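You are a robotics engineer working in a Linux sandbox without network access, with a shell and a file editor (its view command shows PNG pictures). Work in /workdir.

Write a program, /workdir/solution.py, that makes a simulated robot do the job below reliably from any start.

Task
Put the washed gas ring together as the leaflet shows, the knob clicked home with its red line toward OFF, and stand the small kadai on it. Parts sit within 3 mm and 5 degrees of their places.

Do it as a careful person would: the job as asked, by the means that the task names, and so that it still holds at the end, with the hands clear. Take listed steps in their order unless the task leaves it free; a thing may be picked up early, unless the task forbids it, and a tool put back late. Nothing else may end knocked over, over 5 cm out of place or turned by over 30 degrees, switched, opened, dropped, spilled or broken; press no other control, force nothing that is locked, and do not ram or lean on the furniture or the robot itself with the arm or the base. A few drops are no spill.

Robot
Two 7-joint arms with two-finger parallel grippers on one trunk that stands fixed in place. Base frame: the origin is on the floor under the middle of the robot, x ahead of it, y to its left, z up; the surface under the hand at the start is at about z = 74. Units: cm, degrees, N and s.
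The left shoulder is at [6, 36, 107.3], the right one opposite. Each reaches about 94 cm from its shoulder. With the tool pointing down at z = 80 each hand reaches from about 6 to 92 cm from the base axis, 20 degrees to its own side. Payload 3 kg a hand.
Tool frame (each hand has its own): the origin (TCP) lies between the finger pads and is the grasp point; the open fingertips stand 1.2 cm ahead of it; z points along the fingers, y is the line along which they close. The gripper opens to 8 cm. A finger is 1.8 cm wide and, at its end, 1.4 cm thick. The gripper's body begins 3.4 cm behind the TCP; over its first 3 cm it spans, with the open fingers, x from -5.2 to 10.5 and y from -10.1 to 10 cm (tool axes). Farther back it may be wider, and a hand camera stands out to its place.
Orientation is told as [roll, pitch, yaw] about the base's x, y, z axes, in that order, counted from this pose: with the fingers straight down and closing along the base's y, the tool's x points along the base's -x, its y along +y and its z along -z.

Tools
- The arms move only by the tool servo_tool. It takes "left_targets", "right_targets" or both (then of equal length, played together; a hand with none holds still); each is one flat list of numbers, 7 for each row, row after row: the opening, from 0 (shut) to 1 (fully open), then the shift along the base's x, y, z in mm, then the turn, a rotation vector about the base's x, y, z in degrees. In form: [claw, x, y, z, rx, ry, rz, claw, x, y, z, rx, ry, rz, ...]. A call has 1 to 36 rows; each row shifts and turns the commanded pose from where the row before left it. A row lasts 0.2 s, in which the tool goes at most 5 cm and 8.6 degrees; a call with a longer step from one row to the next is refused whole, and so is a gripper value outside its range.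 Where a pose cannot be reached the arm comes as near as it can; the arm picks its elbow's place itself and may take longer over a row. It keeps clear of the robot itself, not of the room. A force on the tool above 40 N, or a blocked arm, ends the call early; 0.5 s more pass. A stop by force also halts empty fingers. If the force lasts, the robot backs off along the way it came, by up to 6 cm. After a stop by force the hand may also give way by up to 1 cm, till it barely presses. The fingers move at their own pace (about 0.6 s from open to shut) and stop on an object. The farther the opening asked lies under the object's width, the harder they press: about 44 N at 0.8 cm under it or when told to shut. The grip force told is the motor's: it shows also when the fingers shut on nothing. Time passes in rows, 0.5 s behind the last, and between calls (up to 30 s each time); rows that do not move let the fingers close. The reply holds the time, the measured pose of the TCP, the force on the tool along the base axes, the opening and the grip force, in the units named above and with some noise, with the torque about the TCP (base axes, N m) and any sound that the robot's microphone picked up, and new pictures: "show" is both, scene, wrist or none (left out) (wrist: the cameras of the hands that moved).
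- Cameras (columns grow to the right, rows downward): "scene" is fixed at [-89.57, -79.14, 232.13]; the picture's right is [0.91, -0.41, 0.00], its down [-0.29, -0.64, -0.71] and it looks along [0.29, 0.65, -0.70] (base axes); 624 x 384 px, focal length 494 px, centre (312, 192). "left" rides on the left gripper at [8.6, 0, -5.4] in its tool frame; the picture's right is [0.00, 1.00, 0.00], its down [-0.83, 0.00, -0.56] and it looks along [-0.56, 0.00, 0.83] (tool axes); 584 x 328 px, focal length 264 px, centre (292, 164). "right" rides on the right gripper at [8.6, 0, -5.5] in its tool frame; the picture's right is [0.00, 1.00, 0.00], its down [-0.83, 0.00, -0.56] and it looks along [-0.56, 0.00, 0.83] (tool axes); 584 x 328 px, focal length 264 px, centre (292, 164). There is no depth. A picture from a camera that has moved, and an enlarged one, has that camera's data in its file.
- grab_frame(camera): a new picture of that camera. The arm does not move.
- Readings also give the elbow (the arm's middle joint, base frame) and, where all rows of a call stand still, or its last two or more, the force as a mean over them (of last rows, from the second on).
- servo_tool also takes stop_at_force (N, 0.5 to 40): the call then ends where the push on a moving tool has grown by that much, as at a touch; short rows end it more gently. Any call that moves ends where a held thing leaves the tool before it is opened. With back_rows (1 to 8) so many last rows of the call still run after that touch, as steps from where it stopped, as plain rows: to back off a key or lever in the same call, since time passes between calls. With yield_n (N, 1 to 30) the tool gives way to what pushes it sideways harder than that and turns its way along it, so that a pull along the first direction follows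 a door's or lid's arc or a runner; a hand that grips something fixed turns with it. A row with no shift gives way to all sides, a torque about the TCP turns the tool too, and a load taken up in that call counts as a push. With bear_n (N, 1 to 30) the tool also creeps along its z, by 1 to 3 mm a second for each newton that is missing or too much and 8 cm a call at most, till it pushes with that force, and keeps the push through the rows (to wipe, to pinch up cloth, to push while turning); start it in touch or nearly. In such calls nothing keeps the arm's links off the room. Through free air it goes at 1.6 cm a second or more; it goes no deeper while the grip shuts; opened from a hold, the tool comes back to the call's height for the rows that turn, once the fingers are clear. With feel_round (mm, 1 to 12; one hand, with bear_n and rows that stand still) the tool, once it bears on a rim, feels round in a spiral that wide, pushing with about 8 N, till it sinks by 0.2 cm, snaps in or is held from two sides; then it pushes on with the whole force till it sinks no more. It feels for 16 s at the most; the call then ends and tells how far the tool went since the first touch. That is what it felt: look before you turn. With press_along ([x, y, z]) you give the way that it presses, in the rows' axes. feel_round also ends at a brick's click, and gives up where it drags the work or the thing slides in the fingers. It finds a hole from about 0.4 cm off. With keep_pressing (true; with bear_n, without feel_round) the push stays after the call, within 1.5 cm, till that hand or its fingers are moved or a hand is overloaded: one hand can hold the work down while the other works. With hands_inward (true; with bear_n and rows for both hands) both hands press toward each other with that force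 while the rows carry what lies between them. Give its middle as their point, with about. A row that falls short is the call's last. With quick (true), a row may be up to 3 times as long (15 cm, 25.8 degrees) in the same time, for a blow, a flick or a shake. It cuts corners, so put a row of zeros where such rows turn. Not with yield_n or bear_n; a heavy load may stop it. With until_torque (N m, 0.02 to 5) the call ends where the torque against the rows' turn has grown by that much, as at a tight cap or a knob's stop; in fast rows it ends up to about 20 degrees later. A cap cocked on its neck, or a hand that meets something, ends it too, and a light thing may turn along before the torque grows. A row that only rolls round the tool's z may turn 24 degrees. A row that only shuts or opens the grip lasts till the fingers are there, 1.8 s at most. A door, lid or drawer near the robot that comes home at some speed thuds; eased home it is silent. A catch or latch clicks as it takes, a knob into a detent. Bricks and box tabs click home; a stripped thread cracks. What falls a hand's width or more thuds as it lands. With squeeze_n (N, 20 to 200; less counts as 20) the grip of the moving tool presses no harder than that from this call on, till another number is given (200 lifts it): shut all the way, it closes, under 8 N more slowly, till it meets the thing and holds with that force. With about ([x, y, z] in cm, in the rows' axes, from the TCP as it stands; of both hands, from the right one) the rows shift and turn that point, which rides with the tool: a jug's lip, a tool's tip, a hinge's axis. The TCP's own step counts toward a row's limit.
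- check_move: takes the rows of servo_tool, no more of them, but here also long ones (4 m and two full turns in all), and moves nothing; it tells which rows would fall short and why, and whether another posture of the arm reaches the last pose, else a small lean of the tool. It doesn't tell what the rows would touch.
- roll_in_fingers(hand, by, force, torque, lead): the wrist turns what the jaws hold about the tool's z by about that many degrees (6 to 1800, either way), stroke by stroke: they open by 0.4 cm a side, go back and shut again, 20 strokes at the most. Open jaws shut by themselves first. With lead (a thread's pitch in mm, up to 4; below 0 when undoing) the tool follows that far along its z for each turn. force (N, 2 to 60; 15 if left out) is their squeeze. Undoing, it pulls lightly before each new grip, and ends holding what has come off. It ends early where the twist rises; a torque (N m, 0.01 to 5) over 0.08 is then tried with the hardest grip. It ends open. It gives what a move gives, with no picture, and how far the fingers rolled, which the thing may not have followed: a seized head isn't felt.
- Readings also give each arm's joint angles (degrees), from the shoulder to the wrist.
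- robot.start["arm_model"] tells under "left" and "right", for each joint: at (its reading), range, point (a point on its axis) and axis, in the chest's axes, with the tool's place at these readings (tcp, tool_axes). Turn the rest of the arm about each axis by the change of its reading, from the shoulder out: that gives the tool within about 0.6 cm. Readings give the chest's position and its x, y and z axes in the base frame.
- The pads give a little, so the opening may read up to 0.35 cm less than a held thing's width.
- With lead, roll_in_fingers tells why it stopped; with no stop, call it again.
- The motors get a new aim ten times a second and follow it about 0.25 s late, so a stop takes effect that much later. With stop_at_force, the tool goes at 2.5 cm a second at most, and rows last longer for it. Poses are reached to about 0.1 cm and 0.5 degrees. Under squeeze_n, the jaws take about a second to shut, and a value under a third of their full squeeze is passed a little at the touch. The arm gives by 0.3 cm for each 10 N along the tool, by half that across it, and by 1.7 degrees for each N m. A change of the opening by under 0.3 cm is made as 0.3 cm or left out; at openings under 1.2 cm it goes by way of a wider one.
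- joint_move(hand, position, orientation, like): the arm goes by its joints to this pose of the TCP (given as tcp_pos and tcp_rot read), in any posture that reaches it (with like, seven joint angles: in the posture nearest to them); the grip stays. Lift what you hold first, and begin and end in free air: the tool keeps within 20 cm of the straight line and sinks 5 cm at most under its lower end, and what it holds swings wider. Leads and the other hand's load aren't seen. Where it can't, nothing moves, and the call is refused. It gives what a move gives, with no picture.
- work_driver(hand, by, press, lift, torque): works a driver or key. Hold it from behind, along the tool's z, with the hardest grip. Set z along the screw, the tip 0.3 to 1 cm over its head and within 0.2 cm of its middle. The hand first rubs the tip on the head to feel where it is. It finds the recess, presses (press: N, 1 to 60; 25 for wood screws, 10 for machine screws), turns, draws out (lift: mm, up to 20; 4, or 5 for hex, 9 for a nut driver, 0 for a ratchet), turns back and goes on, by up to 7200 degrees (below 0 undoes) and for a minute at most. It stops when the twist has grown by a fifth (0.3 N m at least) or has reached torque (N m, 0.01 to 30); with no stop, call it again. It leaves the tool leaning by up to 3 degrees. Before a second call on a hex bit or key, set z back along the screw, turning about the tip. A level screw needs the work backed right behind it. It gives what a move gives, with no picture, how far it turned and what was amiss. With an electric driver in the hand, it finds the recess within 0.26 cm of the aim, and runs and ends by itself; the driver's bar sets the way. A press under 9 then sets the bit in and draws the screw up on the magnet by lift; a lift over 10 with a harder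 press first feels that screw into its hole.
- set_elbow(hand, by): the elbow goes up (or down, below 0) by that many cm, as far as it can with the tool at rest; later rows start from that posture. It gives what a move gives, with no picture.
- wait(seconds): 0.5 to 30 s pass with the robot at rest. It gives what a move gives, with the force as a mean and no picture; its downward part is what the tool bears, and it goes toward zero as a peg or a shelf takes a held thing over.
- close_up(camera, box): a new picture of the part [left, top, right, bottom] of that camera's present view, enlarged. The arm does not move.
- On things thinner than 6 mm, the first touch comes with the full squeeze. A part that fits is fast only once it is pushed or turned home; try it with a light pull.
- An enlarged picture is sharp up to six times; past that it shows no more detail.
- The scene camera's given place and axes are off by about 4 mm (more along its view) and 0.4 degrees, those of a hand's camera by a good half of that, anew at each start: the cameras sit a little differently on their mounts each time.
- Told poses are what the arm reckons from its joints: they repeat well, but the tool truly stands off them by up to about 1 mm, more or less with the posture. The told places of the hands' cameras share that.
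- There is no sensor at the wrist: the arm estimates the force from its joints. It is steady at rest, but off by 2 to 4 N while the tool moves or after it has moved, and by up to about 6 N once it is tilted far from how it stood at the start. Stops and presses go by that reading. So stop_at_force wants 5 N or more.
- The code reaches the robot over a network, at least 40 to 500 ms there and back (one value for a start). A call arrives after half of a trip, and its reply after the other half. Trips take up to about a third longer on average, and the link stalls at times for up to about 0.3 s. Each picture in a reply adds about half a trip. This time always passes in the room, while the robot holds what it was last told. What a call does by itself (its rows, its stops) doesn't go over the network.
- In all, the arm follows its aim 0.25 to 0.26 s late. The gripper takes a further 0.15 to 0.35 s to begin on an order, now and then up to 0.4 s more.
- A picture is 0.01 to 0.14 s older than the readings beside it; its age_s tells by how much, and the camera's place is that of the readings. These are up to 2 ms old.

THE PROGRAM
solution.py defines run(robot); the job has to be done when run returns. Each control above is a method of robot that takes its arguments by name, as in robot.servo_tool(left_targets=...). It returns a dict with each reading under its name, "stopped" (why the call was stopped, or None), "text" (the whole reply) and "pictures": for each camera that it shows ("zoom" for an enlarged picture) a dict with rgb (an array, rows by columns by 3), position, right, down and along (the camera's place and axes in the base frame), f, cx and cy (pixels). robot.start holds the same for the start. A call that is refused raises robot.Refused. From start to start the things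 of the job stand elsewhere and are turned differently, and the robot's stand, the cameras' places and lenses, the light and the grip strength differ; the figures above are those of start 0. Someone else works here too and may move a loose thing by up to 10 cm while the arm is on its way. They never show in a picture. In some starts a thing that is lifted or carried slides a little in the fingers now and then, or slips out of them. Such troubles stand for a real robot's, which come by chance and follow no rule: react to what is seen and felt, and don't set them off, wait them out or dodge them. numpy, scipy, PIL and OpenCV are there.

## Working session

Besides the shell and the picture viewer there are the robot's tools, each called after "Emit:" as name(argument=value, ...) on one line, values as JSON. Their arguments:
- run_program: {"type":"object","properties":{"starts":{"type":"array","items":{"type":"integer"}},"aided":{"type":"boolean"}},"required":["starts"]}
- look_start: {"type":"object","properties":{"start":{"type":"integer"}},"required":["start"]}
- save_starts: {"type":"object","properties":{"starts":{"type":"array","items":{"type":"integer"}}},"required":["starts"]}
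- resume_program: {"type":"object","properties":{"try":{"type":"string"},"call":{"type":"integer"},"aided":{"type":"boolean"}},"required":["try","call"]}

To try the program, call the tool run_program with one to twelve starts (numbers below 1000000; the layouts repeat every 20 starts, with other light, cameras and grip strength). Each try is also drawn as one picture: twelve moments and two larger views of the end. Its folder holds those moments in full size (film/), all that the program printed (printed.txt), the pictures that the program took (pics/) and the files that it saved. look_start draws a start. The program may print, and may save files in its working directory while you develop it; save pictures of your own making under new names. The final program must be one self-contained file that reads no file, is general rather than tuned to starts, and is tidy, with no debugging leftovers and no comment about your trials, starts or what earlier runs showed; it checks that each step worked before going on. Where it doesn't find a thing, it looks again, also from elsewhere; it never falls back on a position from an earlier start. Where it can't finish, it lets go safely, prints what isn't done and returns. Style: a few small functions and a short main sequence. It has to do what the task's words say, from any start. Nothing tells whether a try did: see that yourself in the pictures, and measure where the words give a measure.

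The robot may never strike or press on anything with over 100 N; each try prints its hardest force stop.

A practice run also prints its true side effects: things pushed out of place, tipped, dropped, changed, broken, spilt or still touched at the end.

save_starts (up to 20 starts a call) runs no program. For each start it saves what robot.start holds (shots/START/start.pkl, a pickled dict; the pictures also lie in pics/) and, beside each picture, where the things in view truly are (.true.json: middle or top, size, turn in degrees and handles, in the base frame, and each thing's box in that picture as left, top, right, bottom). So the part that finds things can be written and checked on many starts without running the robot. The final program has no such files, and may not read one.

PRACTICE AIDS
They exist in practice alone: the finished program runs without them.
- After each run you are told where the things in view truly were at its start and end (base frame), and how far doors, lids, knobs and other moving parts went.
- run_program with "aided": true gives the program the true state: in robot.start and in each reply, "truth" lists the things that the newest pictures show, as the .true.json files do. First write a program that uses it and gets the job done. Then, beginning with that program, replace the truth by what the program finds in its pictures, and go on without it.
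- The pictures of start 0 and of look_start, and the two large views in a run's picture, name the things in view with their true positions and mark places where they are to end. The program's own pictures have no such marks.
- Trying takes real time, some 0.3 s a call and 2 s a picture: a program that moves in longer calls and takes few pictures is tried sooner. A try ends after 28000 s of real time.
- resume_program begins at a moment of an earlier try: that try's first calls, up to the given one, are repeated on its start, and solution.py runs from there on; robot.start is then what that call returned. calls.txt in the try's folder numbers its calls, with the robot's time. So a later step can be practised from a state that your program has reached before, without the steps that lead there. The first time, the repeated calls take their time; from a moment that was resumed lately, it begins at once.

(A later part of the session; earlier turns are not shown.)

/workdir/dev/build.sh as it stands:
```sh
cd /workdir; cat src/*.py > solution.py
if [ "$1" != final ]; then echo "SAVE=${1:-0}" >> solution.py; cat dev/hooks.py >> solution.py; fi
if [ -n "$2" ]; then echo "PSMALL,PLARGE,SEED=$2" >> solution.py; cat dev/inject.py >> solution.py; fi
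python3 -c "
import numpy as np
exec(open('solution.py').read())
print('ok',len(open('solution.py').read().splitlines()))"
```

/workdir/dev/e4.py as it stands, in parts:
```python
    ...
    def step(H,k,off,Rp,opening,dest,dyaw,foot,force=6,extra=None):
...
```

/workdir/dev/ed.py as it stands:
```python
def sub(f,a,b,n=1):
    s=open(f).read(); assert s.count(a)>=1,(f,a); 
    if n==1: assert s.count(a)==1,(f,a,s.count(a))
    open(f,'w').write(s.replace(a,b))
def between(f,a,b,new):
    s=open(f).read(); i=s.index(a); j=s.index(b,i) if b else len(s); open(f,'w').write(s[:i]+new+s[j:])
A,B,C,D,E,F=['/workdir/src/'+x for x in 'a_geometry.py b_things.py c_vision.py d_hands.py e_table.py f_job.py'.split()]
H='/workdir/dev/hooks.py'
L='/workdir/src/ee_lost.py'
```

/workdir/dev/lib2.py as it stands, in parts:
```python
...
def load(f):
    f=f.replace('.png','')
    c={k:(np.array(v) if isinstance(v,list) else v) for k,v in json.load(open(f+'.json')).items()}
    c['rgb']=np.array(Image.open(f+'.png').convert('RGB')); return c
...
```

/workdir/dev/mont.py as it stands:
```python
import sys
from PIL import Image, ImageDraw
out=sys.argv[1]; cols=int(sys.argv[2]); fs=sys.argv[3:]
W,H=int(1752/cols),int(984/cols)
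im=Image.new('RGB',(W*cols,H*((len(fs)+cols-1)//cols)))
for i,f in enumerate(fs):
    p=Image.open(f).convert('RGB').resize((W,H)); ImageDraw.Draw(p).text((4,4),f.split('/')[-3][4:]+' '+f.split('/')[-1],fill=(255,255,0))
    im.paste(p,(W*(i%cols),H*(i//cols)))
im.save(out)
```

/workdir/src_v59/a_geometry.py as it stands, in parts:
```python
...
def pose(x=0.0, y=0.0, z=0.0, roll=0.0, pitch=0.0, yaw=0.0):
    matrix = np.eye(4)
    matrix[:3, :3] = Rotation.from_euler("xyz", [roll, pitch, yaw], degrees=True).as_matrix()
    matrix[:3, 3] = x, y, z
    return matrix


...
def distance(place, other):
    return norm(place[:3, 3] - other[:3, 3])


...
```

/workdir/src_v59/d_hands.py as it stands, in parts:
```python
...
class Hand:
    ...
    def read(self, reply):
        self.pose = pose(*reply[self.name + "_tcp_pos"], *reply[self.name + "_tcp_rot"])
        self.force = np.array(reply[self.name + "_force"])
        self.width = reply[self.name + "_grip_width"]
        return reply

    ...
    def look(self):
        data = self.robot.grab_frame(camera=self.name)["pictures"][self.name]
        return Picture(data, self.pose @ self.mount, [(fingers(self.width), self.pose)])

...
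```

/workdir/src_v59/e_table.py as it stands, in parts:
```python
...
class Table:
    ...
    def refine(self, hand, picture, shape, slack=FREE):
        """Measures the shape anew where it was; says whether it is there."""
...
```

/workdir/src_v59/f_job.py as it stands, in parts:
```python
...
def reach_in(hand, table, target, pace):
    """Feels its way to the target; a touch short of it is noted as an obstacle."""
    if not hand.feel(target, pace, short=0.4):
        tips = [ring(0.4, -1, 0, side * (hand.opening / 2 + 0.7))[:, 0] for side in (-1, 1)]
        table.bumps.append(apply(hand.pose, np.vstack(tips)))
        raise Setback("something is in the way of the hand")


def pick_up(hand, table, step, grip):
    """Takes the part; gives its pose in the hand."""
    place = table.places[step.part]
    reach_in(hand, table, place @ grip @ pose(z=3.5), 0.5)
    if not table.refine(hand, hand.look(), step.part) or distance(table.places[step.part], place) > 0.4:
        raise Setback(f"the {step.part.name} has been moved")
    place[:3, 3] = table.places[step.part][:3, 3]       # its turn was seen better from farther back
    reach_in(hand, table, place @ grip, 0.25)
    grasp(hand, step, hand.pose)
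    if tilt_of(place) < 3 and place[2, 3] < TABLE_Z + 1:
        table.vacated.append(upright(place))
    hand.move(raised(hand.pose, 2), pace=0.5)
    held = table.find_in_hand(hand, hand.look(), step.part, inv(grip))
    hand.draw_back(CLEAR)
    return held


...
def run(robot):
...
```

View /workdir/dev/m1.png

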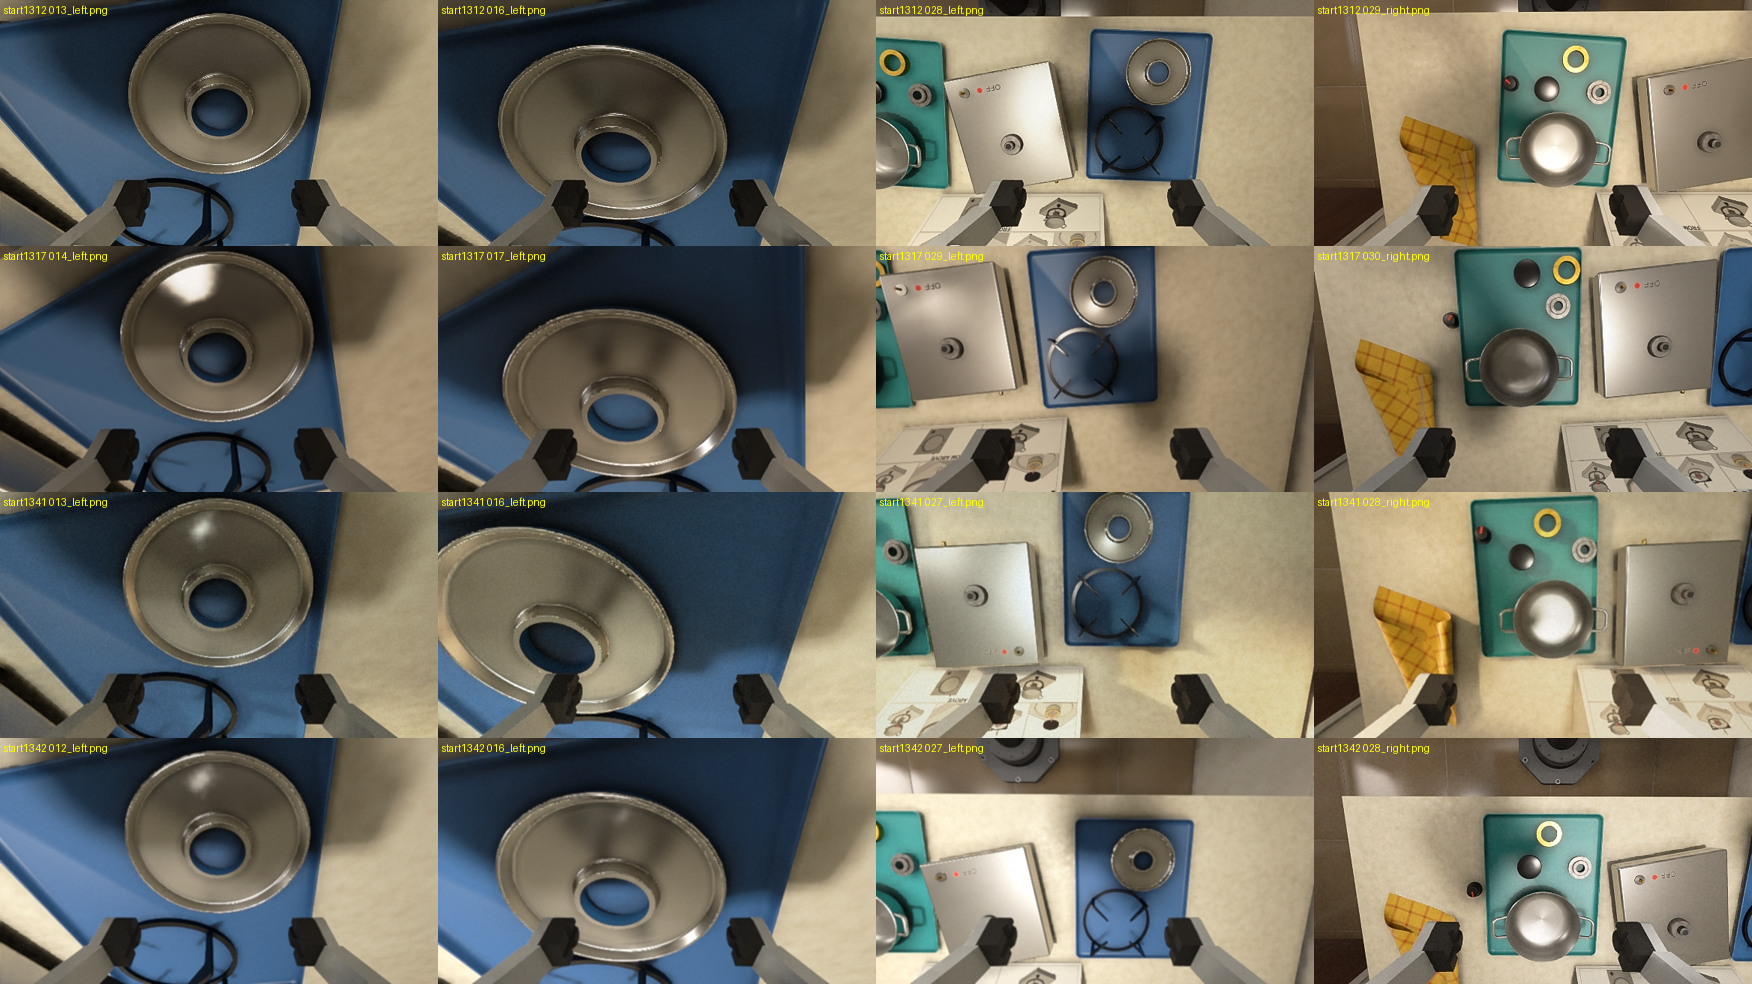

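```bash
cd /workdir; python3 - <<'E'
exec(open('/workdir/dev/ed.py').read())
sub(F,'''    place = table.places[step.part]
    reach_in(hand, table, place @ grip @ pose(z=3.5), 0.5)
    if not table.refine(hand, hand.look(), step.part) or distance(table.places[step.part], place) > 0.4:
''','''    place, doubt = table.places[step.part], 0.3 + 0.06 * step.part.radius       # a large part is measured less closely
    reach_in(hand, table, place @ grip @ pose(z=3.5), 0.5)
    if not table.refine(hand, hand.look(), step.part) or distance(table.places[step.part], place) > doubt:
''')
E
sh dev/build.sh 0; awk 'length>120' src/*.py
```

```text
ok 1329
```

Emit:
run_program(starts=[1342,1329,1302,1309], aided=true)

```text
start 1342: the program ran to its end; ended at 323 s after 240 calls; force stops 0; side effects: none; picture: runs/062_start1342/film.png
truly, at the start (base frame, cm): single gas ring middle [66.6, 18.1, 78.2], turned -80.0 degrees; round drip tray middle [54.3, 56.8, 75.0], turned -90.0 degrees; grey burner base middle [56.5, -3.2, 75.5], turned -90.0 degrees; brass flame ring middle [48.6, -10.6, 75.0], turned 6.0 degrees; black burner top middle [56.5, -15.2, 75.1], turned -90.0 degrees; four prong pot rest middle [71.1, 47.9, 77.4], turned -90.0 degrees; small aluminium kadai middle [70.0, -12.0, 77.5], turned -90.0 degrees; black gas ring knob middle [62.4, -28.8, 75.2], turned -171.0 degrees; teal drying tray middle [62.0, -12.0, 74.6], turned -90.0 degrees; gas ring leaflet middle [93.0, 18.0, 87.3], turned -90.0 degrees; yellow napkin middle [81.1, -40.9, 74.6], its own corners [[73.7, -40.8, 74.1], [63.4, -50.4, 74.2], [82.1, -34.7, 74.2], [100.5, -34.3, 74.9]], 54% lying open
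truly, at the end (base frame, cm): single gas ring middle [66.6, 18.1, 78.2], turned -80.0 degrees; round drip tray middle [69.3, 18.6, 80.6], turned -78.0 degrees; four prong pot rest middle [69.3, 18.7, 83.0], turned -79.0 degrees; small aluminium kadai middle [69.3, 18.6, 89.1], turned -81.0 degrees; black gas ring knob middle [58.3, 8.9, 81.5], turned -79.0 degrees
3]
 313.6 #236    see l o052 kadai score 0.58 vis 0.53 [69.28 18.71 86.04 | -0.0 -0.0 8.4]  err [-0.02  0.11  0.04] yaw -0.6 truetilt 0
 316.4 #239    see l o053 kadai score 0.60 vis 0.79 [69.25 18.80 86.09 | 0.0 0.0 9.9]  err [-0.05  0.2   0.09] yaw 0.9 truetilt 0
 316.4 #239 SEATED kadai [0.01 0.13 0.13 | 0.0 0.0 -0.4] TRUE [-0.04  0.01  0.  ] yaw -1 tilt 0
 322.7 #240 END cpu 30

start 1329: the program ran to its end; ended at 398 s after 224 calls; force stops 0; side effects: none; picture: runs/062_start1329/film.png
truly, at the start (base frame, cm): single gas ring middle [57.3, 18.4, 78.2], turned -176.0 degrees; round drip tray middle [42.9, 58.6, 75.0], turned -97.0 degrees; grey burner base middle [46.5, -3.2, 75.5], turned -90.0 degrees; brass flame ring middle [38.5, -7.9, 75.0], turned -170.0 degrees; black burner top middle [46.5, -15.2, 75.1], turned -90.0 degrees; four prong pot rest middle [58.5, 47.9, 77.4], turned -97.0 degrees; small aluminium kadai middle [60.0, -12.0, 77.5], turned -90.0 degrees; black gas ring knob middle [37.0, -20.6, 75.6], turned -50.0 degrees; teal drying tray middle [52.0, -12.0, 74.6], turned -90.0 degrees; gas ring leaflet middle [81.2, 9.3, 87.3], turned -90.0 degrees
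truly, at the end (base frame, cm): single gas ring middle [57.3, 18.4, 78.2], turned -176.0 degrees; round drip tray middle [57.4, 15.7, 80.6], turned -90.0 degrees; four prong pot rest middle [57.5, 15.7, 83.0], turned -86.0 degrees; small aluminium kadai middle [57.5, 15.6, 89.1], turned 4.0 degrees; black gas ring knob middle [49.2, 27.7, 81.5], turned -177.0 degrees; blue drying tray middle [51.4, 52.4, 74.6], turned -97.0 degrees
 386.4 #220    see l o050 kadai score 0.65 vis 0.49 [57.45 15.66 86.00 | -0.0 -0.0 92.7]  err [-0.05  0.06 -0.  ] yaw -1.3 truetilt 0
 390.6 #223    see l o051 kadai score 0.66 vis 0.78 [57.37 15.64 86.04 | 0.0 0.0 92.8]  err [-0.13  0.04  0.04] yaw -1.2 truetilt 0
 390.6 #223 SEATED kadai [-0.05 0.08 0.06 | 0.0 0.0 -1.0] TRUE [ 0.02 -0.01  0.  ] yaw 0 tilt 0
 398.2 #224 END cpu 28

start 1302: the program ran to its end; ended at 377 s after 239 calls; force stops 0; side effects: none; picture: runs/062_start1302/film.png
truly, at the start (base frame, cm): single gas ring middle [66.6, 18.1, 78.2], turned -80.0 degrees; round drip tray middle [54.3, 56.8, 75.0], turned -90.0 degrees; grey burner base middle [56.5, -3.2, 75.5], turned -90.0 degrees; brass flame ring middle [48.6, -10.6, 75.0], turned 6.0 degrees; black burner top middle [56.5, -15.2, 75.1], turned -90.0 degrees; four prong pot rest middle [71.1, 47.9, 77.4], turned -90.0 degrees; small aluminium kadai middle [70.0, -12.0, 77.5], turned -90.0 degrees; black gas ring knob middle [62.4, -28.8, 75.2], turned -171.0 degrees; teal drying tray middle [62.0, -12.0, 74.6], turned -90.0 degrees; yellow napkin middle [81.1, -40.9, 74.6], its own corners [[73.7, -40.8, 74.1], [63.4, -50.4, 74.2], [82.1, -34.7, 74.2], [100.5, -34.3, 74.9]], 54% lying open
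truly, at the end (base frame, cm): single gas ring middle [66.6, 18.1, 78.2], turned -80.0 degrees; round drip tray middle [69.4, 18.5, 80.6], turned -81.0 degrees; four prong pot rest middle [69.3, 18.6, 83.0], turned -80.0 degrees; small aluminium kadai middle [69.4, 18.7, 89.1], turned -79.0 degrees; black gas ring knob middle [58.3, 8.9, 81.5], turned -79.0 degrees
1.5]
 366.2 #235    see l o051 kadai score 0.63 vis 0.51 [69.37 18.63 86.07 | -0.0 -0.0 9.9]  err [-0.03 -0.07  0.07] yaw -1.1 truetilt 0
 369.6 #238    see l o052 kadai score 0.61 vis 0.80 [69.30 18.58 86.10 | 0.0 0.0 10.8]  err [-0.1  -0.12  0.1 ] yaw -0.2 truetilt 0
 369.6 #238 SEATED kadai [-0.06 0.05 0.13 | 0.0 0.0 0.7] TRUE [0.07 0.09 0.  ] yaw 1 tilt 0
 376.4 #239 END cpu 29

start 1309: the program ran to its end; ended at 311 s after 227 calls; force stops 0; side effects: none; picture: runs/062_start1309/film.png
truly, at the start (base frame, cm): single gas ring middle [57.3, 18.4, 78.2], turned -176.0 degrees; round drip tray middle [42.9, 58.6, 75.0], turned -97.0 degrees; grey burner base middle [46.5, -3.2, 75.5], turned -90.0 degrees; brass flame ring middle [38.5, -7.9, 75.0], turned -170.0 degrees; black burner top middle [46.5, -15.2, 75.1], turned -90.0 degrees; four prong pot rest middle [58.5, 47.9, 77.4], turned -97.0 degrees; small aluminium kadai middle [60.0, -12.0, 77.5], turned -90.0 degrees; black gas ring knob middle [37.0, -20.6, 75.6], turned -50.0 degrees; teal drying tray middle [52.0, -12.0, 74.6], turned -90.0 degrees; yellow napkin middle [71.1, -40.9, 74.6], its own corners [[63.7, -40.8, 74.1], [53.4, -50.4, 74.2], [72.1, -34.7, 74.2], [90.5, -34.3, 74.9]], 54% lying open; gas ring leaflet middle [81.2, 9.3, 87.3], turned -90.0 degrees
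truly, at the end (base frame, cm): single gas ring middle [57.3, 18.4, 78.2], turned -176.0 degrees; round drip tray middle [57.4, 15.6, 80.6], turned -90.0 degrees; grey burner base middle [57.5, 15.7, 82.3], turned -83.0 degrees; four prong pot rest middle [57.4, 15.7, 83.0], turned -86.0 degrees; small aluminium kadai middle [57.4, 15.6, 89.1], turned 3.0 degrees; black gas ring knob middle [49.1, 27.7, 81.5], turned -177.0 degrees; blue drying tray middle [51.4, 52.4, 74.6], turned -97.0 degrees
.7 #223    see l o050 kadai score 0.65 vis 0.53 [57.42 15.66 85.96 | -0.0 -0.0 92.5]  err [ 0.02  0.06 -0.04] yaw -0.5 truetilt 0
 304.8 #226    see l o051 kadai score 0.64 vis 0.80 [57.37 15.66 85.93 | 0.0 -0.0 92.8]  err [-0.03  0.06 -0.07] yaw -0.2 truetilt 0
 304.8 #226 SEATED kadai [-0.02 0.05 -0.05 | 0.0 -0.0 -1.0] TRUE [ 0.01 -0.11  0.  ] yaw -1 tilt 0
 311.2 #227 END cpu 28
```

```bash
cd /workdir; grep -E 'SETBACK|NOT ' runs/062_*/printed.txt | cut -c1-170; python3 - <<'E'
import glob,json,subprocess
fs=[]
for r in ('059_start1333','059_start1331'):
    js=[j for j in sorted(glob.glob(f'runs/{r}/pics/*.json')) if 'zoom' not in j and 'scene' not in j and '/000' not in j]
    for i,j in enumerate(js):
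        k=json.load(open(j))
        if 'left' in j and k['position'][2]>118 and i>2 and 'right' in js[i+1]:
            fs+= [js[i-1][:-4]+'png',j[:-4]+'png',js[i+1][:-4]+'png']
print(fs); subprocess.run(['python3','dev/mont.py','dev/m1.png','3',*fs])
E
```

```text
['runs/059_start1333/pics/016_left.png', 'runs/059_start1333/pics/032_left.png', 'runs/059_start1333/pics/033_right.png', 'runs/059_start1333/pics/064_left.png', 'runs/059_start1333/pics/077_left.png', 'runs/059_start1333/pics/078_right.png', 'runs/059_start1333/pics/140_left.png', 'runs/059_start1333/pics/151_left.png', 'runs/059_start1333/pics/152_right.png', 'runs/059_start1333/pics/205_left.png', 'runs/059_start1333/pics/219_left.png', 'runs/059_start1333/pics/220_right.png', 'runs/059_start1331/pics/095_left.png', 'runs/059_start1331/pics/109_left.png', 'runs/059_start1331/pics/110_right.png', 'runs/059_start1331/pics/204_left.png', 'runs/059_start1331/pics/218_left.png', 'runs/059_start1331/pics/219_right.png']
```

View /workdir/dev/m1.png

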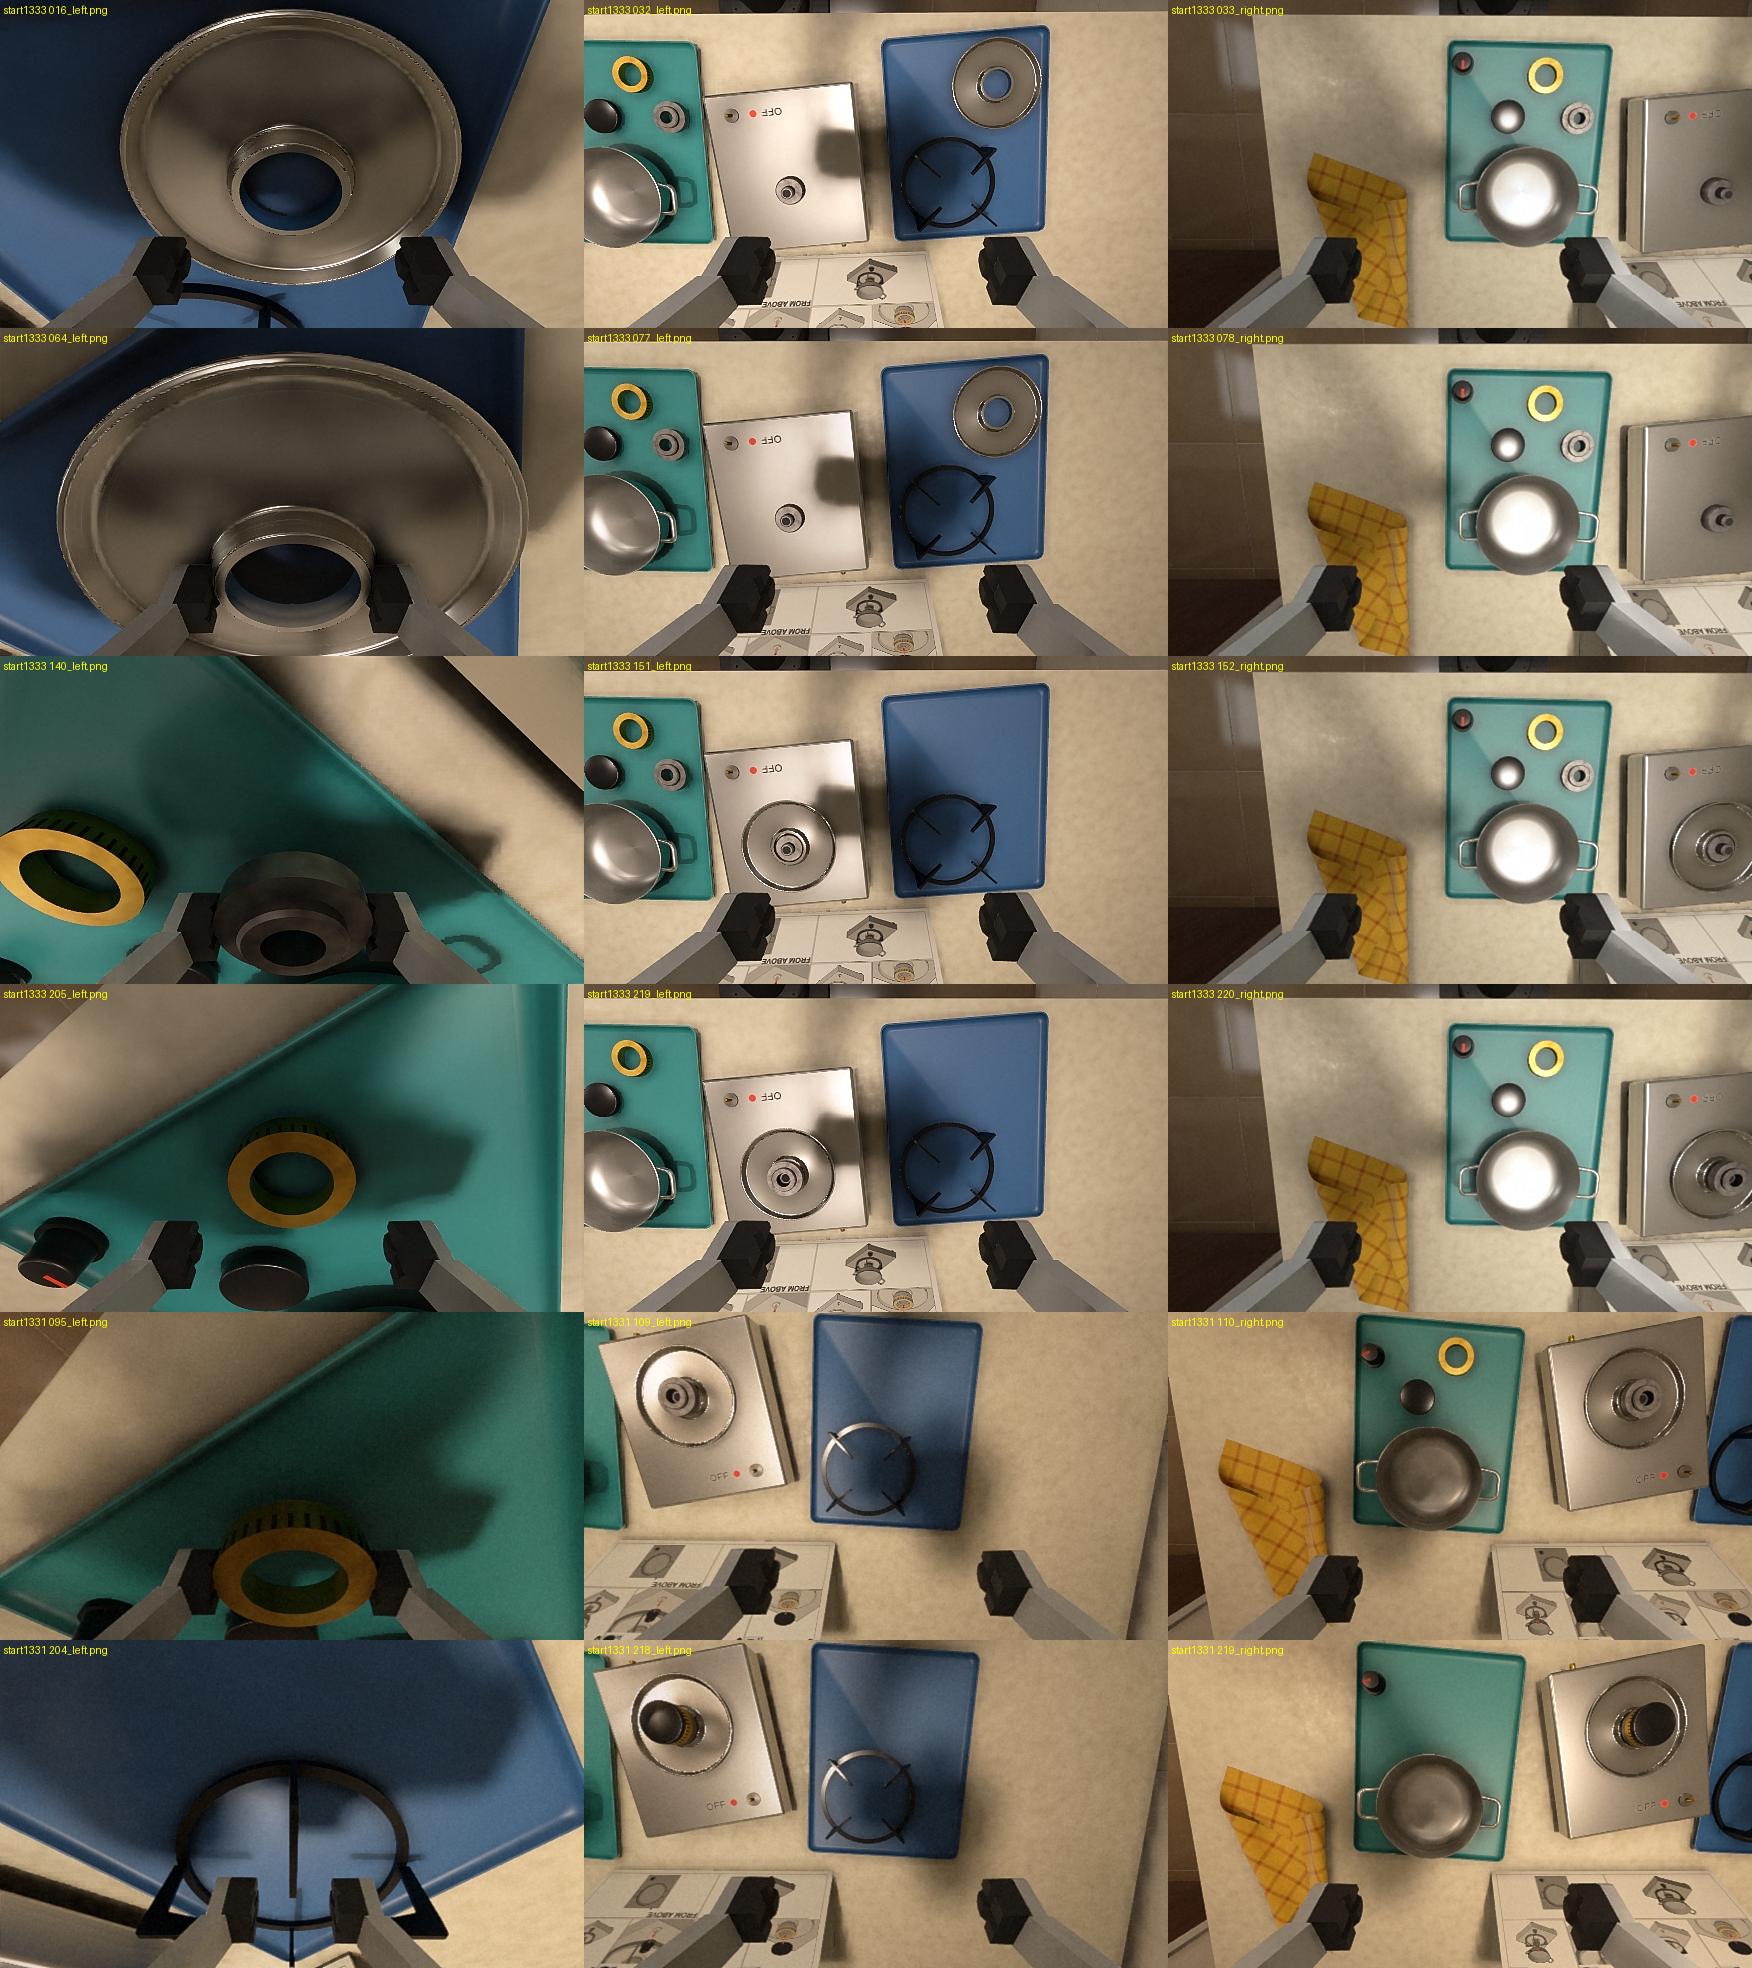

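```bash
cd /workdir; sh dev/build.sh final; cp solution.py final_v63.py; md5sum solution.py; awk 'length>120' solution.py; grep -c -i -E 'truth|open\(|pickle' solution.py; diff final_v59.py solution.py
```

```text
ok 1219
3b02a52b4e6c3bae6e95b7af4f8f5b07  solution.py
0
1039c1039
<     place = table.places[step.part]
---
>     place, doubt = table.places[step.part], 0.3 + 0.06 * step.part.radius       # a large part is measured less closely
1041c1041
<     if not table.refine(hand, hand.look(), step.part) or distance(table.places[step.part], place) > 0.4:
---
>     if not table.refine(hand, hand.look(), step.part) or distance(table.places[step.part], place) > doubt:
```

Emit:
run_program(starts=[1348,1349,1350,1351,1352,1353,1354,1355,1356,1357,1358,1359])

```text
start 1348: the program ran to its end; ended at 314 s after 235 calls; force stops 0; side effects: none; picture: runs/063_start1348/film.png
truly, at the start (base frame, cm): single gas ring middle [50.8, 14.0, 78.2], turned -83.0 degrees; round drip tray middle [36.0, 49.4, 75.0], turned -88.0 degrees; grey burner base middle [41.9, -7.3, 75.5], turned -87.0 degrees; brass flame ring middle [34.5, -12.2, 75.0], turned -97.0 degrees; black burner top middle [42.5, -19.2, 75.1], turned -87.0 degrees; four prong pot rest middle [53.1, 41.3, 77.4], turned -88.0 degrees; small aluminium kadai middle [55.8, -15.4, 77.5], turned -87.0 degrees; black gas ring knob middle [32.2, -34.3, 75.2], turned -89.0 degrees; teal drying tray middle [47.8, -15.8, 74.6], turned -87.0 degrees; yellow napkin middle [66.1, -46.0, 74.6], its own corners [[58.6, -45.8, 74.1], [48.4, -55.4, 74.2], [67.1, -39.8, 74.2], [85.5, -39.3, 74.9]], 54% lying open; gas ring leaflet middle [78.0, 13.0, 87.3], turned -90.0 degrees; blue drying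 tray middle [45.4, 44.6, 74.6], turned -88.0 degrees
truly, at the end (base frame, cm): single gas ring middle [50.8, 14.0, 78.2], turned -83.0 degrees; round drip tray middle [53.5, 14.3, 80.6], turned -79.0 degrees; grey burner base middle [53.6, 14.3, 82.3], turned -79.0 degrees; brass flame ring middle [53.5, 14.4, 83.5], turned -93.0 degrees; black burner top middle [53.5, 14.3, 84.2], turned -75.0 degrees; four prong pot rest middle [53.5, 14.4, 83.0], turned -84.0 degrees; small aluminium kadai middle [53.5, 14.3, 89.1], turned -84.0 degrees; black gas ring knob middle [41.9, 5.4, 81.5], turned -83.0 degrees; blue drying tray middle [45.4, 44.6, 74.6], turned -88.0 degrees

start 1349: the program ran to its end; ended at 284 s after 226 calls; force stops 0; side effects: none; picture: runs/063_start1349/film.png
truly, at the start (base frame, cm): single gas ring middle [57.3, 18.4, 78.2], turned -176.0 degrees; round drip tray middle [42.9, 58.6, 75.0], turned -97.0 degrees; grey burner base middle [46.5, -3.2, 75.5], turned -90.0 degrees; brass flame ring middle [38.5, -7.9, 75.0], turned -170.0 degrees; black burner top middle [46.5, -15.2, 75.1], turned -90.0 degrees; four prong pot rest middle [58.5, 47.9, 77.4], turned -97.0 degrees; small aluminium kadai middle [60.0, -12.0, 77.5], turned -90.0 degrees; teal drying tray middle [52.0, -12.0, 74.6], turned -90.0 degrees; yellow napkin middle [71.1, -40.9, 74.6], its own corners [[63.7, -40.8, 74.1], [53.4, -50.4, 74.2], [72.1, -34.7, 74.2], [90.5, -34.3, 74.9]], 54% lying open; blue drying tray middle [51.4, 52.4, 74.6], turned -97.0 degrees
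truly, at the end (base frame, cm): single gas ring middle [57.3, 18.4, 78.2], turned -176.0 degrees; round drip tray middle [57.4, 15.6, 80.6], turned -92.0 degrees; four prong pot rest middle [57.5, 15.6, 83.0], turned -86.0 degrees; small aluminium kadai middle [57.5, 15.7, 89.1], turned 3.0 degrees; black gas ring knob middle [49.2, 27.7, 81.5], turned -176.0 degrees; blue drying tray middle [51.4, 52.4, 74.6], turned -97.0 degrees

start 1350: the program ran to its end; ended at 284 s after 226 calls; force stops 0; side effects: none; picture: runs/063_start1350/film.png
truly, at the start (base frame, cm): single gas ring middle [54.0, 22.9, 78.2], turned -84.0 degrees; round drip tray middle [46.7, 60.5, 75.0], turned -93.0 degrees; grey burner base middle [51.9, 2.9, 75.5], turned -90.0 degrees; brass flame ring middle [44.9, -3.1, 75.0], turned -90.0 degrees; black burner top middle [51.9, -9.1, 75.1], turned -90.0 degrees; four prong pot rest middle [63.0, 50.9, 77.4], turned -93.0 degrees; small aluminium kadai middle [65.4, -5.9, 77.5], turned -90.0 degrees; black gas ring knob middle [43.7, -16.5, 75.6], turned -4.0 degrees; teal drying tray middle [57.4, -5.9, 74.6], turned -90.0 degrees; yellow napkin middle [76.1, -35.9, 74.6], its own corners [[68.7, -35.8, 74.1], [58.4, -45.4, 74.2], [77.1, -29.7, 74.2], [95.5, -29.3, 74.9]], 54% lying open; blue drying tray middle [55.6, 54.9, 74.6], turned -93.0 degrees; gas ring leaflet middle [87.5, 19.7, 87.3], turned -92.0 degrees
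truly, at the end (base frame, cm): single gas ring middle [53.9, 22.9, 78.2], turned -84.0 degrees; round drip tray middle [56.7, 23.2, 80.6], turned -85.0 degrees; grey burner base middle [56.7, 23.3, 82.3], turned -82.0 degrees; brass flame ring middle [56.8, 23.3, 83.5], turned -86.0 degrees; black burner top middle [56.8, 23.3, 84.2], turned -85.0 degrees; four prong pot rest middle [56.7, 23.3, 83.0], turned -84.0 degrees; small aluminium kadai middle [56.8, 23.3, 89.1], turned -84.0 degrees; black gas ring knob middle [45.0, 14.4, 81.5], turned -84.0 degrees; blue drying tray middle [55.6, 54.9, 74.6], turned -93.0 degrees

start 1351: the program ran to its end; ended at 368 s after 231 calls; force stops 0; side effects: none; picture: runs/063_start1351/film.png
truly, at the start (base frame, cm): single gas ring middle [45.5, 13.2, 78.2], turned 101.0 degrees; round drip tray middle [38.0, 49.9, 75.0], turned -93.0 degrees; grey burner base middle [42.5, -9.0, 75.5], turned -95.0 degrees; brass flame ring middle [35.0, -14.4, 75.0], turned -95.0 degrees; black burner top middle [41.5, -21.0, 75.1], turned -95.0 degrees; four prong pot rest middle [54.4, 40.3, 77.4], turned -93.0 degrees; small aluminium kadai middle [55.2, -18.9, 77.5], turned -95.0 degrees; black gas ring knob middle [34.6, -28.3, 75.6], turned 110.0 degrees; gas ring leaflet middle [78.0, 13.0, 87.3], turned -90.0 degrees; teal drying tray middle [47.2, -18.2, 74.6], turned -95.0 degrees; yellow napkin middle [66.1, -45.9, 74.6], its own corners [[58.7, -45.8, 74.1], [48.4, -55.4, 74.2], [67.1, -39.7, 74.2], [85.5, -39.3, 74.9]], 54% lying open
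truly, at the end (base frame, cm): single gas ring middle [45.5, 13.2, 78.2], turned 101.0 degrees; round drip tray middle [42.7, 12.7, 80.6], turned -115.0 degrees; four prong pot rest middle [42.6, 12.8, 83.0], turned -80.0 degrees; small aluminium kadai middle [42.7, 12.7, 89.1], turned -79.0 degrees; blue drying tray middle [47.0, 44.3, 74.6], turned -93.0 degrees

start 1352: the program ran to its end; ended at 286 s after 227 calls; force stops 0; side effects: none; picture: runs/063_start1352/film.png
truly, at the start (base frame, cm): single gas ring middle [55.8, 23.3, 78.2], turned -80.0 degrees; round drip tray middle [42.5, 59.8, 75.0], turned -92.0 degrees; grey burner base middle [47.9, 1.0, 75.5], turned -94.0 degrees; brass flame ring middle [40.5, -4.5, 75.0], turned -94.0 degrees; black burner top middle [47.1, -11.0, 75.1], turned -94.0 degrees; four prong pot rest middle [59.0, 50.3, 77.4], turned -92.0 degrees; small aluminium kadai middle [60.8, -8.7, 77.5], turned -94.0 degrees; black gas ring knob middle [45.8, -19.3, 75.6], turned 49.0 degrees; blue drying tray middle [51.5, 54.2, 74.6], turned -92.0 degrees; gas ring leaflet middle [83.0, 23.0, 87.3], turned -90.0 degrees; teal drying tray middle [52.8, -8.1, 74.6], turned -94.0 degrees; yellow napkin middle [71.1, -36.0, 74.6], its own corners [[63.6, -35.8, 74.1], [53.4, -45.4, 74.2], [72.1, -29.8, 74.2], [90.5, -29.3, 74.9]], 54% lying open
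truly, at the end (base frame, cm): single gas ring middle [55.8, 23.3, 78.2], turned -80.0 degrees; round drip tray middle [58.6, 23.8, 80.6], turned -84.0 degrees; four prong pot rest middle [58.6, 23.8, 83.0], turned -80.0 degrees; small aluminium kadai middle [58.6, 23.7, 89.1], turned -79.0 degrees; black gas ring knob middle [47.5, 14.2, 81.5], turned -79.0 degrees; blue drying tray middle [51.5, 54.2, 74.6], turned -92.0 degrees

start 1353: the program ran to its end; ended at 338 s after 226 calls; force stops 0; side effects: none; picture: runs/063_start1353/film.png
truly, at the start (base frame, cm): single gas ring middle [56.1, 27.8, 78.2], turned -85.0 degrees; round drip tray middle [41.8, 62.4, 75.0], turned -86.0 degrees; grey burner base middle [47.1, 6.5, 75.5], turned -91.0 degrees; brass flame ring middle [40.0, 0.7, 75.0], turned -91.0 degrees; black burner top middle [46.9, -5.5, 75.1], turned -91.0 degrees; four prong pot rest middle [59.2, 54.9, 77.4], turned -86.0 degrees; small aluminium kadai middle [60.4, -2.6, 77.5], turned -91.0 degrees; black gas ring knob middle [37.9, -13.4, 75.6], turned 179.0 degrees; teal drying tray middle [52.4, -2.4, 74.6], turned -91.0 degrees; yellow napkin middle [71.1, -30.9, 74.6], its own corners [[63.7, -30.8, 74.1], [53.4, -40.4, 74.2], [72.1, -24.7, 74.2], [90.5, -24.3, 74.9]], 54% lying open
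truly, at the end (base frame, cm): single gas ring middle [56.1, 27.8, 78.2], turned -85.0 degrees; round drip tray middle [58.9, 28.2, 80.6], turned -81.0 degrees; grey burner base middle [58.8, 28.0, 82.3], turned -87.0 degrees; brass flame ring middle [58.9, 28.0, 83.5], turned -89.0 degrees; four prong pot rest middle [58.9, 28.1, 83.0], turned -85.0 degrees; small aluminium kadai middle [58.8, 28.1, 89.1], turned -84.0 degrees; black gas ring knob middle [47.0, 19.5, 81.5], turned -85.0 degrees; blue drying tray middle [51.4, 58.0, 74.6], turned -86.0 degrees

start 1354: the program ran to its end; ended at 315 s after 238 calls; force stops 0; side effects: none; picture: runs/063_start1354/film.png
truly, at the start (base frame, cm): single gas ring middle [43.6, 8.5, 78.2], turned -88.0 degrees; round drip tray middle [37.4, 43.7, 75.0], turned -90.0 degrees; grey burner base middle [42.0, -11.9, 75.5], turned -88.0 degrees; brass flame ring middle [35.3, -18.2, 75.0], turned -88.0 degrees; black burner top middle [42.5, -23.9, 75.1], turned -88.0 degrees; four prong pot rest middle [54.2, 34.9, 77.4], turned -90.0 degrees; small aluminium kadai middle [55.9, -20.1, 77.5], turned -88.0 degrees; black gas ring knob middle [37.1, -39.3, 75.2], turned 36.0 degrees; gas ring leaflet middle [77.9, 13.0, 87.3], turned -90.0 degrees; yellow napkin middle [66.1, -50.9, 74.6], its own corners [[58.7, -50.8, 74.1], [48.4, -60.4, 74.2], [67.1, -44.7, 74.2], [85.5, -44.3, 74.9]], 54% lying open; teal drying tray middle [47.9, -20.5, 74.6], turned -88.0 degrees; blue drying tray middle [46.6, 38.5, 74.6], turned -90.0 degrees
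truly, at the end (base frame, cm): single gas ring middle [43.6, 8.5, 78.2], turned -88.0 degrees; round drip tray middle [46.4, 8.6, 80.6], turned -87.0 degrees; grey burner base middle [46.4, 8.6, 82.3], turned -85.0 degrees; brass flame ring middle [46.5, 8.6, 83.5], turned -86.0 degrees; black burner top middle [46.4, 8.6, 84.2], turned -83.0 degrees; four prong pot rest middle [46.5, 8.6, 83.0], turned -88.0 degrees; small aluminium kadai middle [46.4, 8.6, 89.1], turned -89.0 degrees; black gas ring knob middle [34.1, 0.6, 81.5], turned -88.0 degrees; blue drying tray middle [46.6, 38.5, 74.6], turned -90.0 degrees

start 1355: the program ran to its end; ended at 404 s after 234 calls; force stops 0; side effects: none; picture: runs/063_start1355/film.png
truly, at the start (base frame, cm): single gas ring middle [60.1, 24.1, 78.2], turned -91.0 degrees; round drip tray middle [53.8, 62.5, 75.0], turned -91.0 degrees; grey burner base middle [52.3, 3.8, 75.5], turned -144.0 degrees; brass flame ring middle [49.5, -4.2, 75.0], turned -90.0 degrees; black burner top middle [56.5, -10.2, 75.1], turned -90.0 degrees; four prong pot rest middle [70.3, 53.3, 77.4], turned -91.0 degrees; small aluminium kadai middle [70.0, -7.0, 77.5], turned -90.0 degrees; black gas ring knob middle [54.8, -24.4, 75.2], turned -60.0 degrees; teal drying tray middle [62.0, -7.0, 74.6], turned -90.0 degrees; blue drying tray middle [62.8, 57.1, 74.6], turned -91.0 degrees; yellow napkin middle [81.1, -35.9, 74.6], its own corners [[73.7, -35.8, 74.1], [63.4, -45.4, 74.2], [82.1, -29.7, 74.2], [100.5, -29.3, 74.9]], 54% lying open
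truly, at the end (base frame, cm): single gas ring middle [60.1, 24.1, 78.2], turned -91.0 degrees; round drip tray middle [62.9, 24.0, 80.6], turned -92.0 degrees; four prong pot rest middle [62.9, 24.1, 83.0], turned -91.0 degrees; small aluminium kadai middle [62.9, 24.1, 89.1], turned -91.0 degrees; black gas ring knob middle [50.2, 16.8, 81.5], turned -92.0 degrees

start 1356: the program ran to its end; ended at 521 s after 278 calls; force stops 0; side effects: none; picture: runs/063_start1356/film.png
truly, at the start (base frame, cm): single gas ring middle [48.2, 23.2, 78.2], turned -82.0 degrees; round drip tray middle [36.8, 62.7, 75.0], turned -91.0 degrees; grey burner base middle [41.1, 1.0, 75.5], turned -88.0 degrees; brass flame ring middle [33.8, 1.4, 75.0], turned 94.0 degrees; black burner top middle [41.6, -10.9, 75.1], turned -88.0 degrees; four prong pot rest middle [53.5, 53.7, 77.4], turned -91.0 degrees; small aluminium kadai middle [55.0, -7.2, 77.5], turned -88.0 degrees; teal drying tray middle [47.0, -7.5, 74.6], turned -88.0 degrees; gas ring leaflet middle [78.3, 21.0, 87.3], turned -88.0 degrees; yellow napkin middle [66.1, -35.9, 74.6], its own corners [[58.7, -35.8, 74.1], [48.4, -45.4, 74.2], [67.1, -29.7, 74.2], [85.5, -29.3, 74.9]], 54% lying open
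truly, at the end (base frame, cm): single gas ring middle [48.2, 23.2, 78.2], turned -82.0 degrees; round drip tray middle [50.9, 23.6, 80.6], turned -68.0 degrees; four prong pot rest middle [51.0, 23.6, 83.0], turned -82.0 degrees; small aluminium kadai middle [50.9, 23.5, 89.1], turned -82.0 degrees; black gas ring knob middle [39.5, 14.4, 81.5], turned -82.0 degrees; blue drying tray middle [45.9, 57.4, 74.6], turned -91.0 degrees
the part has slipped out of the fingers

start 1357: the program ran to its end; ended at 505 s after 274 calls; force stops 0; side effects: none; picture: runs/063_start1357/film.png
truly, at the start (base frame, cm): single gas ring middle [47.0, 12.0, 78.2], turned -84.0 degrees; grey burner base middle [41.2, -8.5, 75.5], turned -89.0 degrees; black burner top middle [34.2, -15.4, 75.1], turned 4.0 degrees; four prong pot rest middle [54.0, 39.1, 77.4], turned -86.0 degrees; small aluminium kadai middle [54.8, -17.0, 77.5], turned -89.0 degrees; black gas ring knob middle [44.1, -33.0, 75.2], turned -38.0 degrees; gas ring leaflet middle [78.3, 14.7, 87.3], turned -86.0 degrees; teal drying tray middle [46.8, -17.1, 74.6], turned -89.0 degrees; blue drying tray middle [46.2, 42.2, 74.6], turned -86.0 degrees; yellow napkin middle [66.1, -46.0, 74.6], its own corners [[58.6, -45.8, 74.1], [48.4, -55.4, 74.2], [67.1, -39.8, 74.2], [85.5, -39.3, 74.9]], 54% lying open
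truly, at the end (base frame, cm): single gas ring middle [47.0, 12.0, 78.2], turned -84.0 degrees; round drip tray middle [49.8, 12.3, 80.6], turned -77.0 degrees; grey burner base middle [49.8, 12.3, 82.3], turned -88.0 degrees; brass flame ring middle [49.8, 12.3, 83.5], turned 80.0 degrees; black burner top middle [49.7, 12.3, 84.2], turned 8.0 degrees; four prong pot rest middle [49.8, 12.3, 83.0], turned -84.0 degrees; small aluminium kadai middle [49.9, 12.3, 89.1], turned -84.0 degrees; black gas ring knob middle [38.1, 3.5, 81.5], turned -85.0 degrees; blue drying tray middle [46.2, 42.2, 74.6], turned -86.0 degrees
the part has slipped out of the fingers

start 1358: the program ran to its end; ended at 300 s after 226 calls; force stops 0; side effects: none; picture: runs/063_start1358/film.png
truly, at the start (base frame, cm): single gas ring middle [48.9, 27.1, 78.2], turned -90.0 degrees; round drip tray middle [37.5, 66.0, 75.0], turned -91.0 degrees; grey burner base middle [35.0, 8.9, 75.5], turned -31.0 degrees; brass flame ring middle [34.5, 0.8, 75.0], turned -90.0 degrees; black burner top middle [41.5, -5.2, 75.1], turned -90.0 degrees; four prong pot rest middle [54.1, 56.8, 77.4], turned -91.0 degrees; small aluminium kadai middle [55.0, -2.0, 77.5], turned -90.0 degrees; black gas ring knob middle [45.0, -19.4, 75.2], turned 137.0 degrees; teal drying tray middle [47.0, -2.0, 74.6], turned -90.0 degrees; gas ring leaflet middle [77.2, 28.0, 87.3], turned -88.0 degrees; blue drying tray middle [46.6, 60.6, 74.6], turned -91.0 degrees
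truly, at the end (base frame, cm): single gas ring middle [48.9, 27.1, 78.2], turned -90.0 degrees; round drip tray middle [51.6, 27.0, 80.6], turned -93.0 degrees; grey burner base middle [51.6, 27.1, 82.3], turned -42.0 degrees; four prong pot rest middle [51.6, 27.0, 83.0], turned -90.0 degrees; small aluminium kadai middle [51.7, 27.1, 89.1], turned -89.0 degrees; black gas ring knob middle [39.1, 19.5, 81.5], turned -91.0 degrees; blue drying tray middle [46.6, 60.6, 74.6], turned -91.0 degrees

start 1359: the program ran to its end; ended at 306 s after 236 calls; force stops 0; side effects: none; picture: runs/063_start1359/film.png
truly, at the start (base frame, cm): single gas ring middle [53.5, 23.3, 78.2], turned -86.0 degrees; round drip tray middle [42.2, 59.0, 75.0], turned -93.0 degrees; grey burner base middle [40.9, 3.1, 75.5], turned 80.0 degrees; brass flame ring middle [39.5, -4.2, 75.0], turned -90.0 degrees; black burner top middle [46.5, -10.2, 75.1], turned -90.0 degrees; four prong pot rest middle [58.5, 49.3, 77.4], turned -93.0 degrees; small aluminium kadai middle [59.6, -2.8, 77.5], turned -90.0 degrees; black gas ring knob middle [34.4, -24.1, 75.2], turned -32.0 degrees; gas ring leaflet middle [82.9, 26.0, 87.3], turned -86.0 degrees; teal drying tray middle [52.0, -7.0, 74.6], turned -90.0 degrees; blue drying tray middle [51.1, 53.3, 74.6], turned -93.0 degrees; yellow napkin middle [71.1, -36.0, 74.6], its own corners [[63.6, -35.8, 74.1], [53.4, -45.4, 74.2], [72.1, -29.8, 74.2], [90.5, -29.3, 74.9]], 54% lying open
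truly, at the end (base frame, cm): single gas ring middle [53.5, 23.4, 78.2], turned -86.0 degrees; round drip tray middle [56.3, 23.5, 80.6], turned -92.0 degrees; four prong pot rest middle [56.4, 23.6, 83.0], turned -86.0 degrees; small aluminium kadai middle [56.3, 23.5, 89.1], turned -86.0 degrees; black gas ring knob middle [44.3, 15.2, 81.5], turned -86.0 degrees; blue drying tray middle [51.1, 53.3, 74.6], turned -93.0 degrees
```

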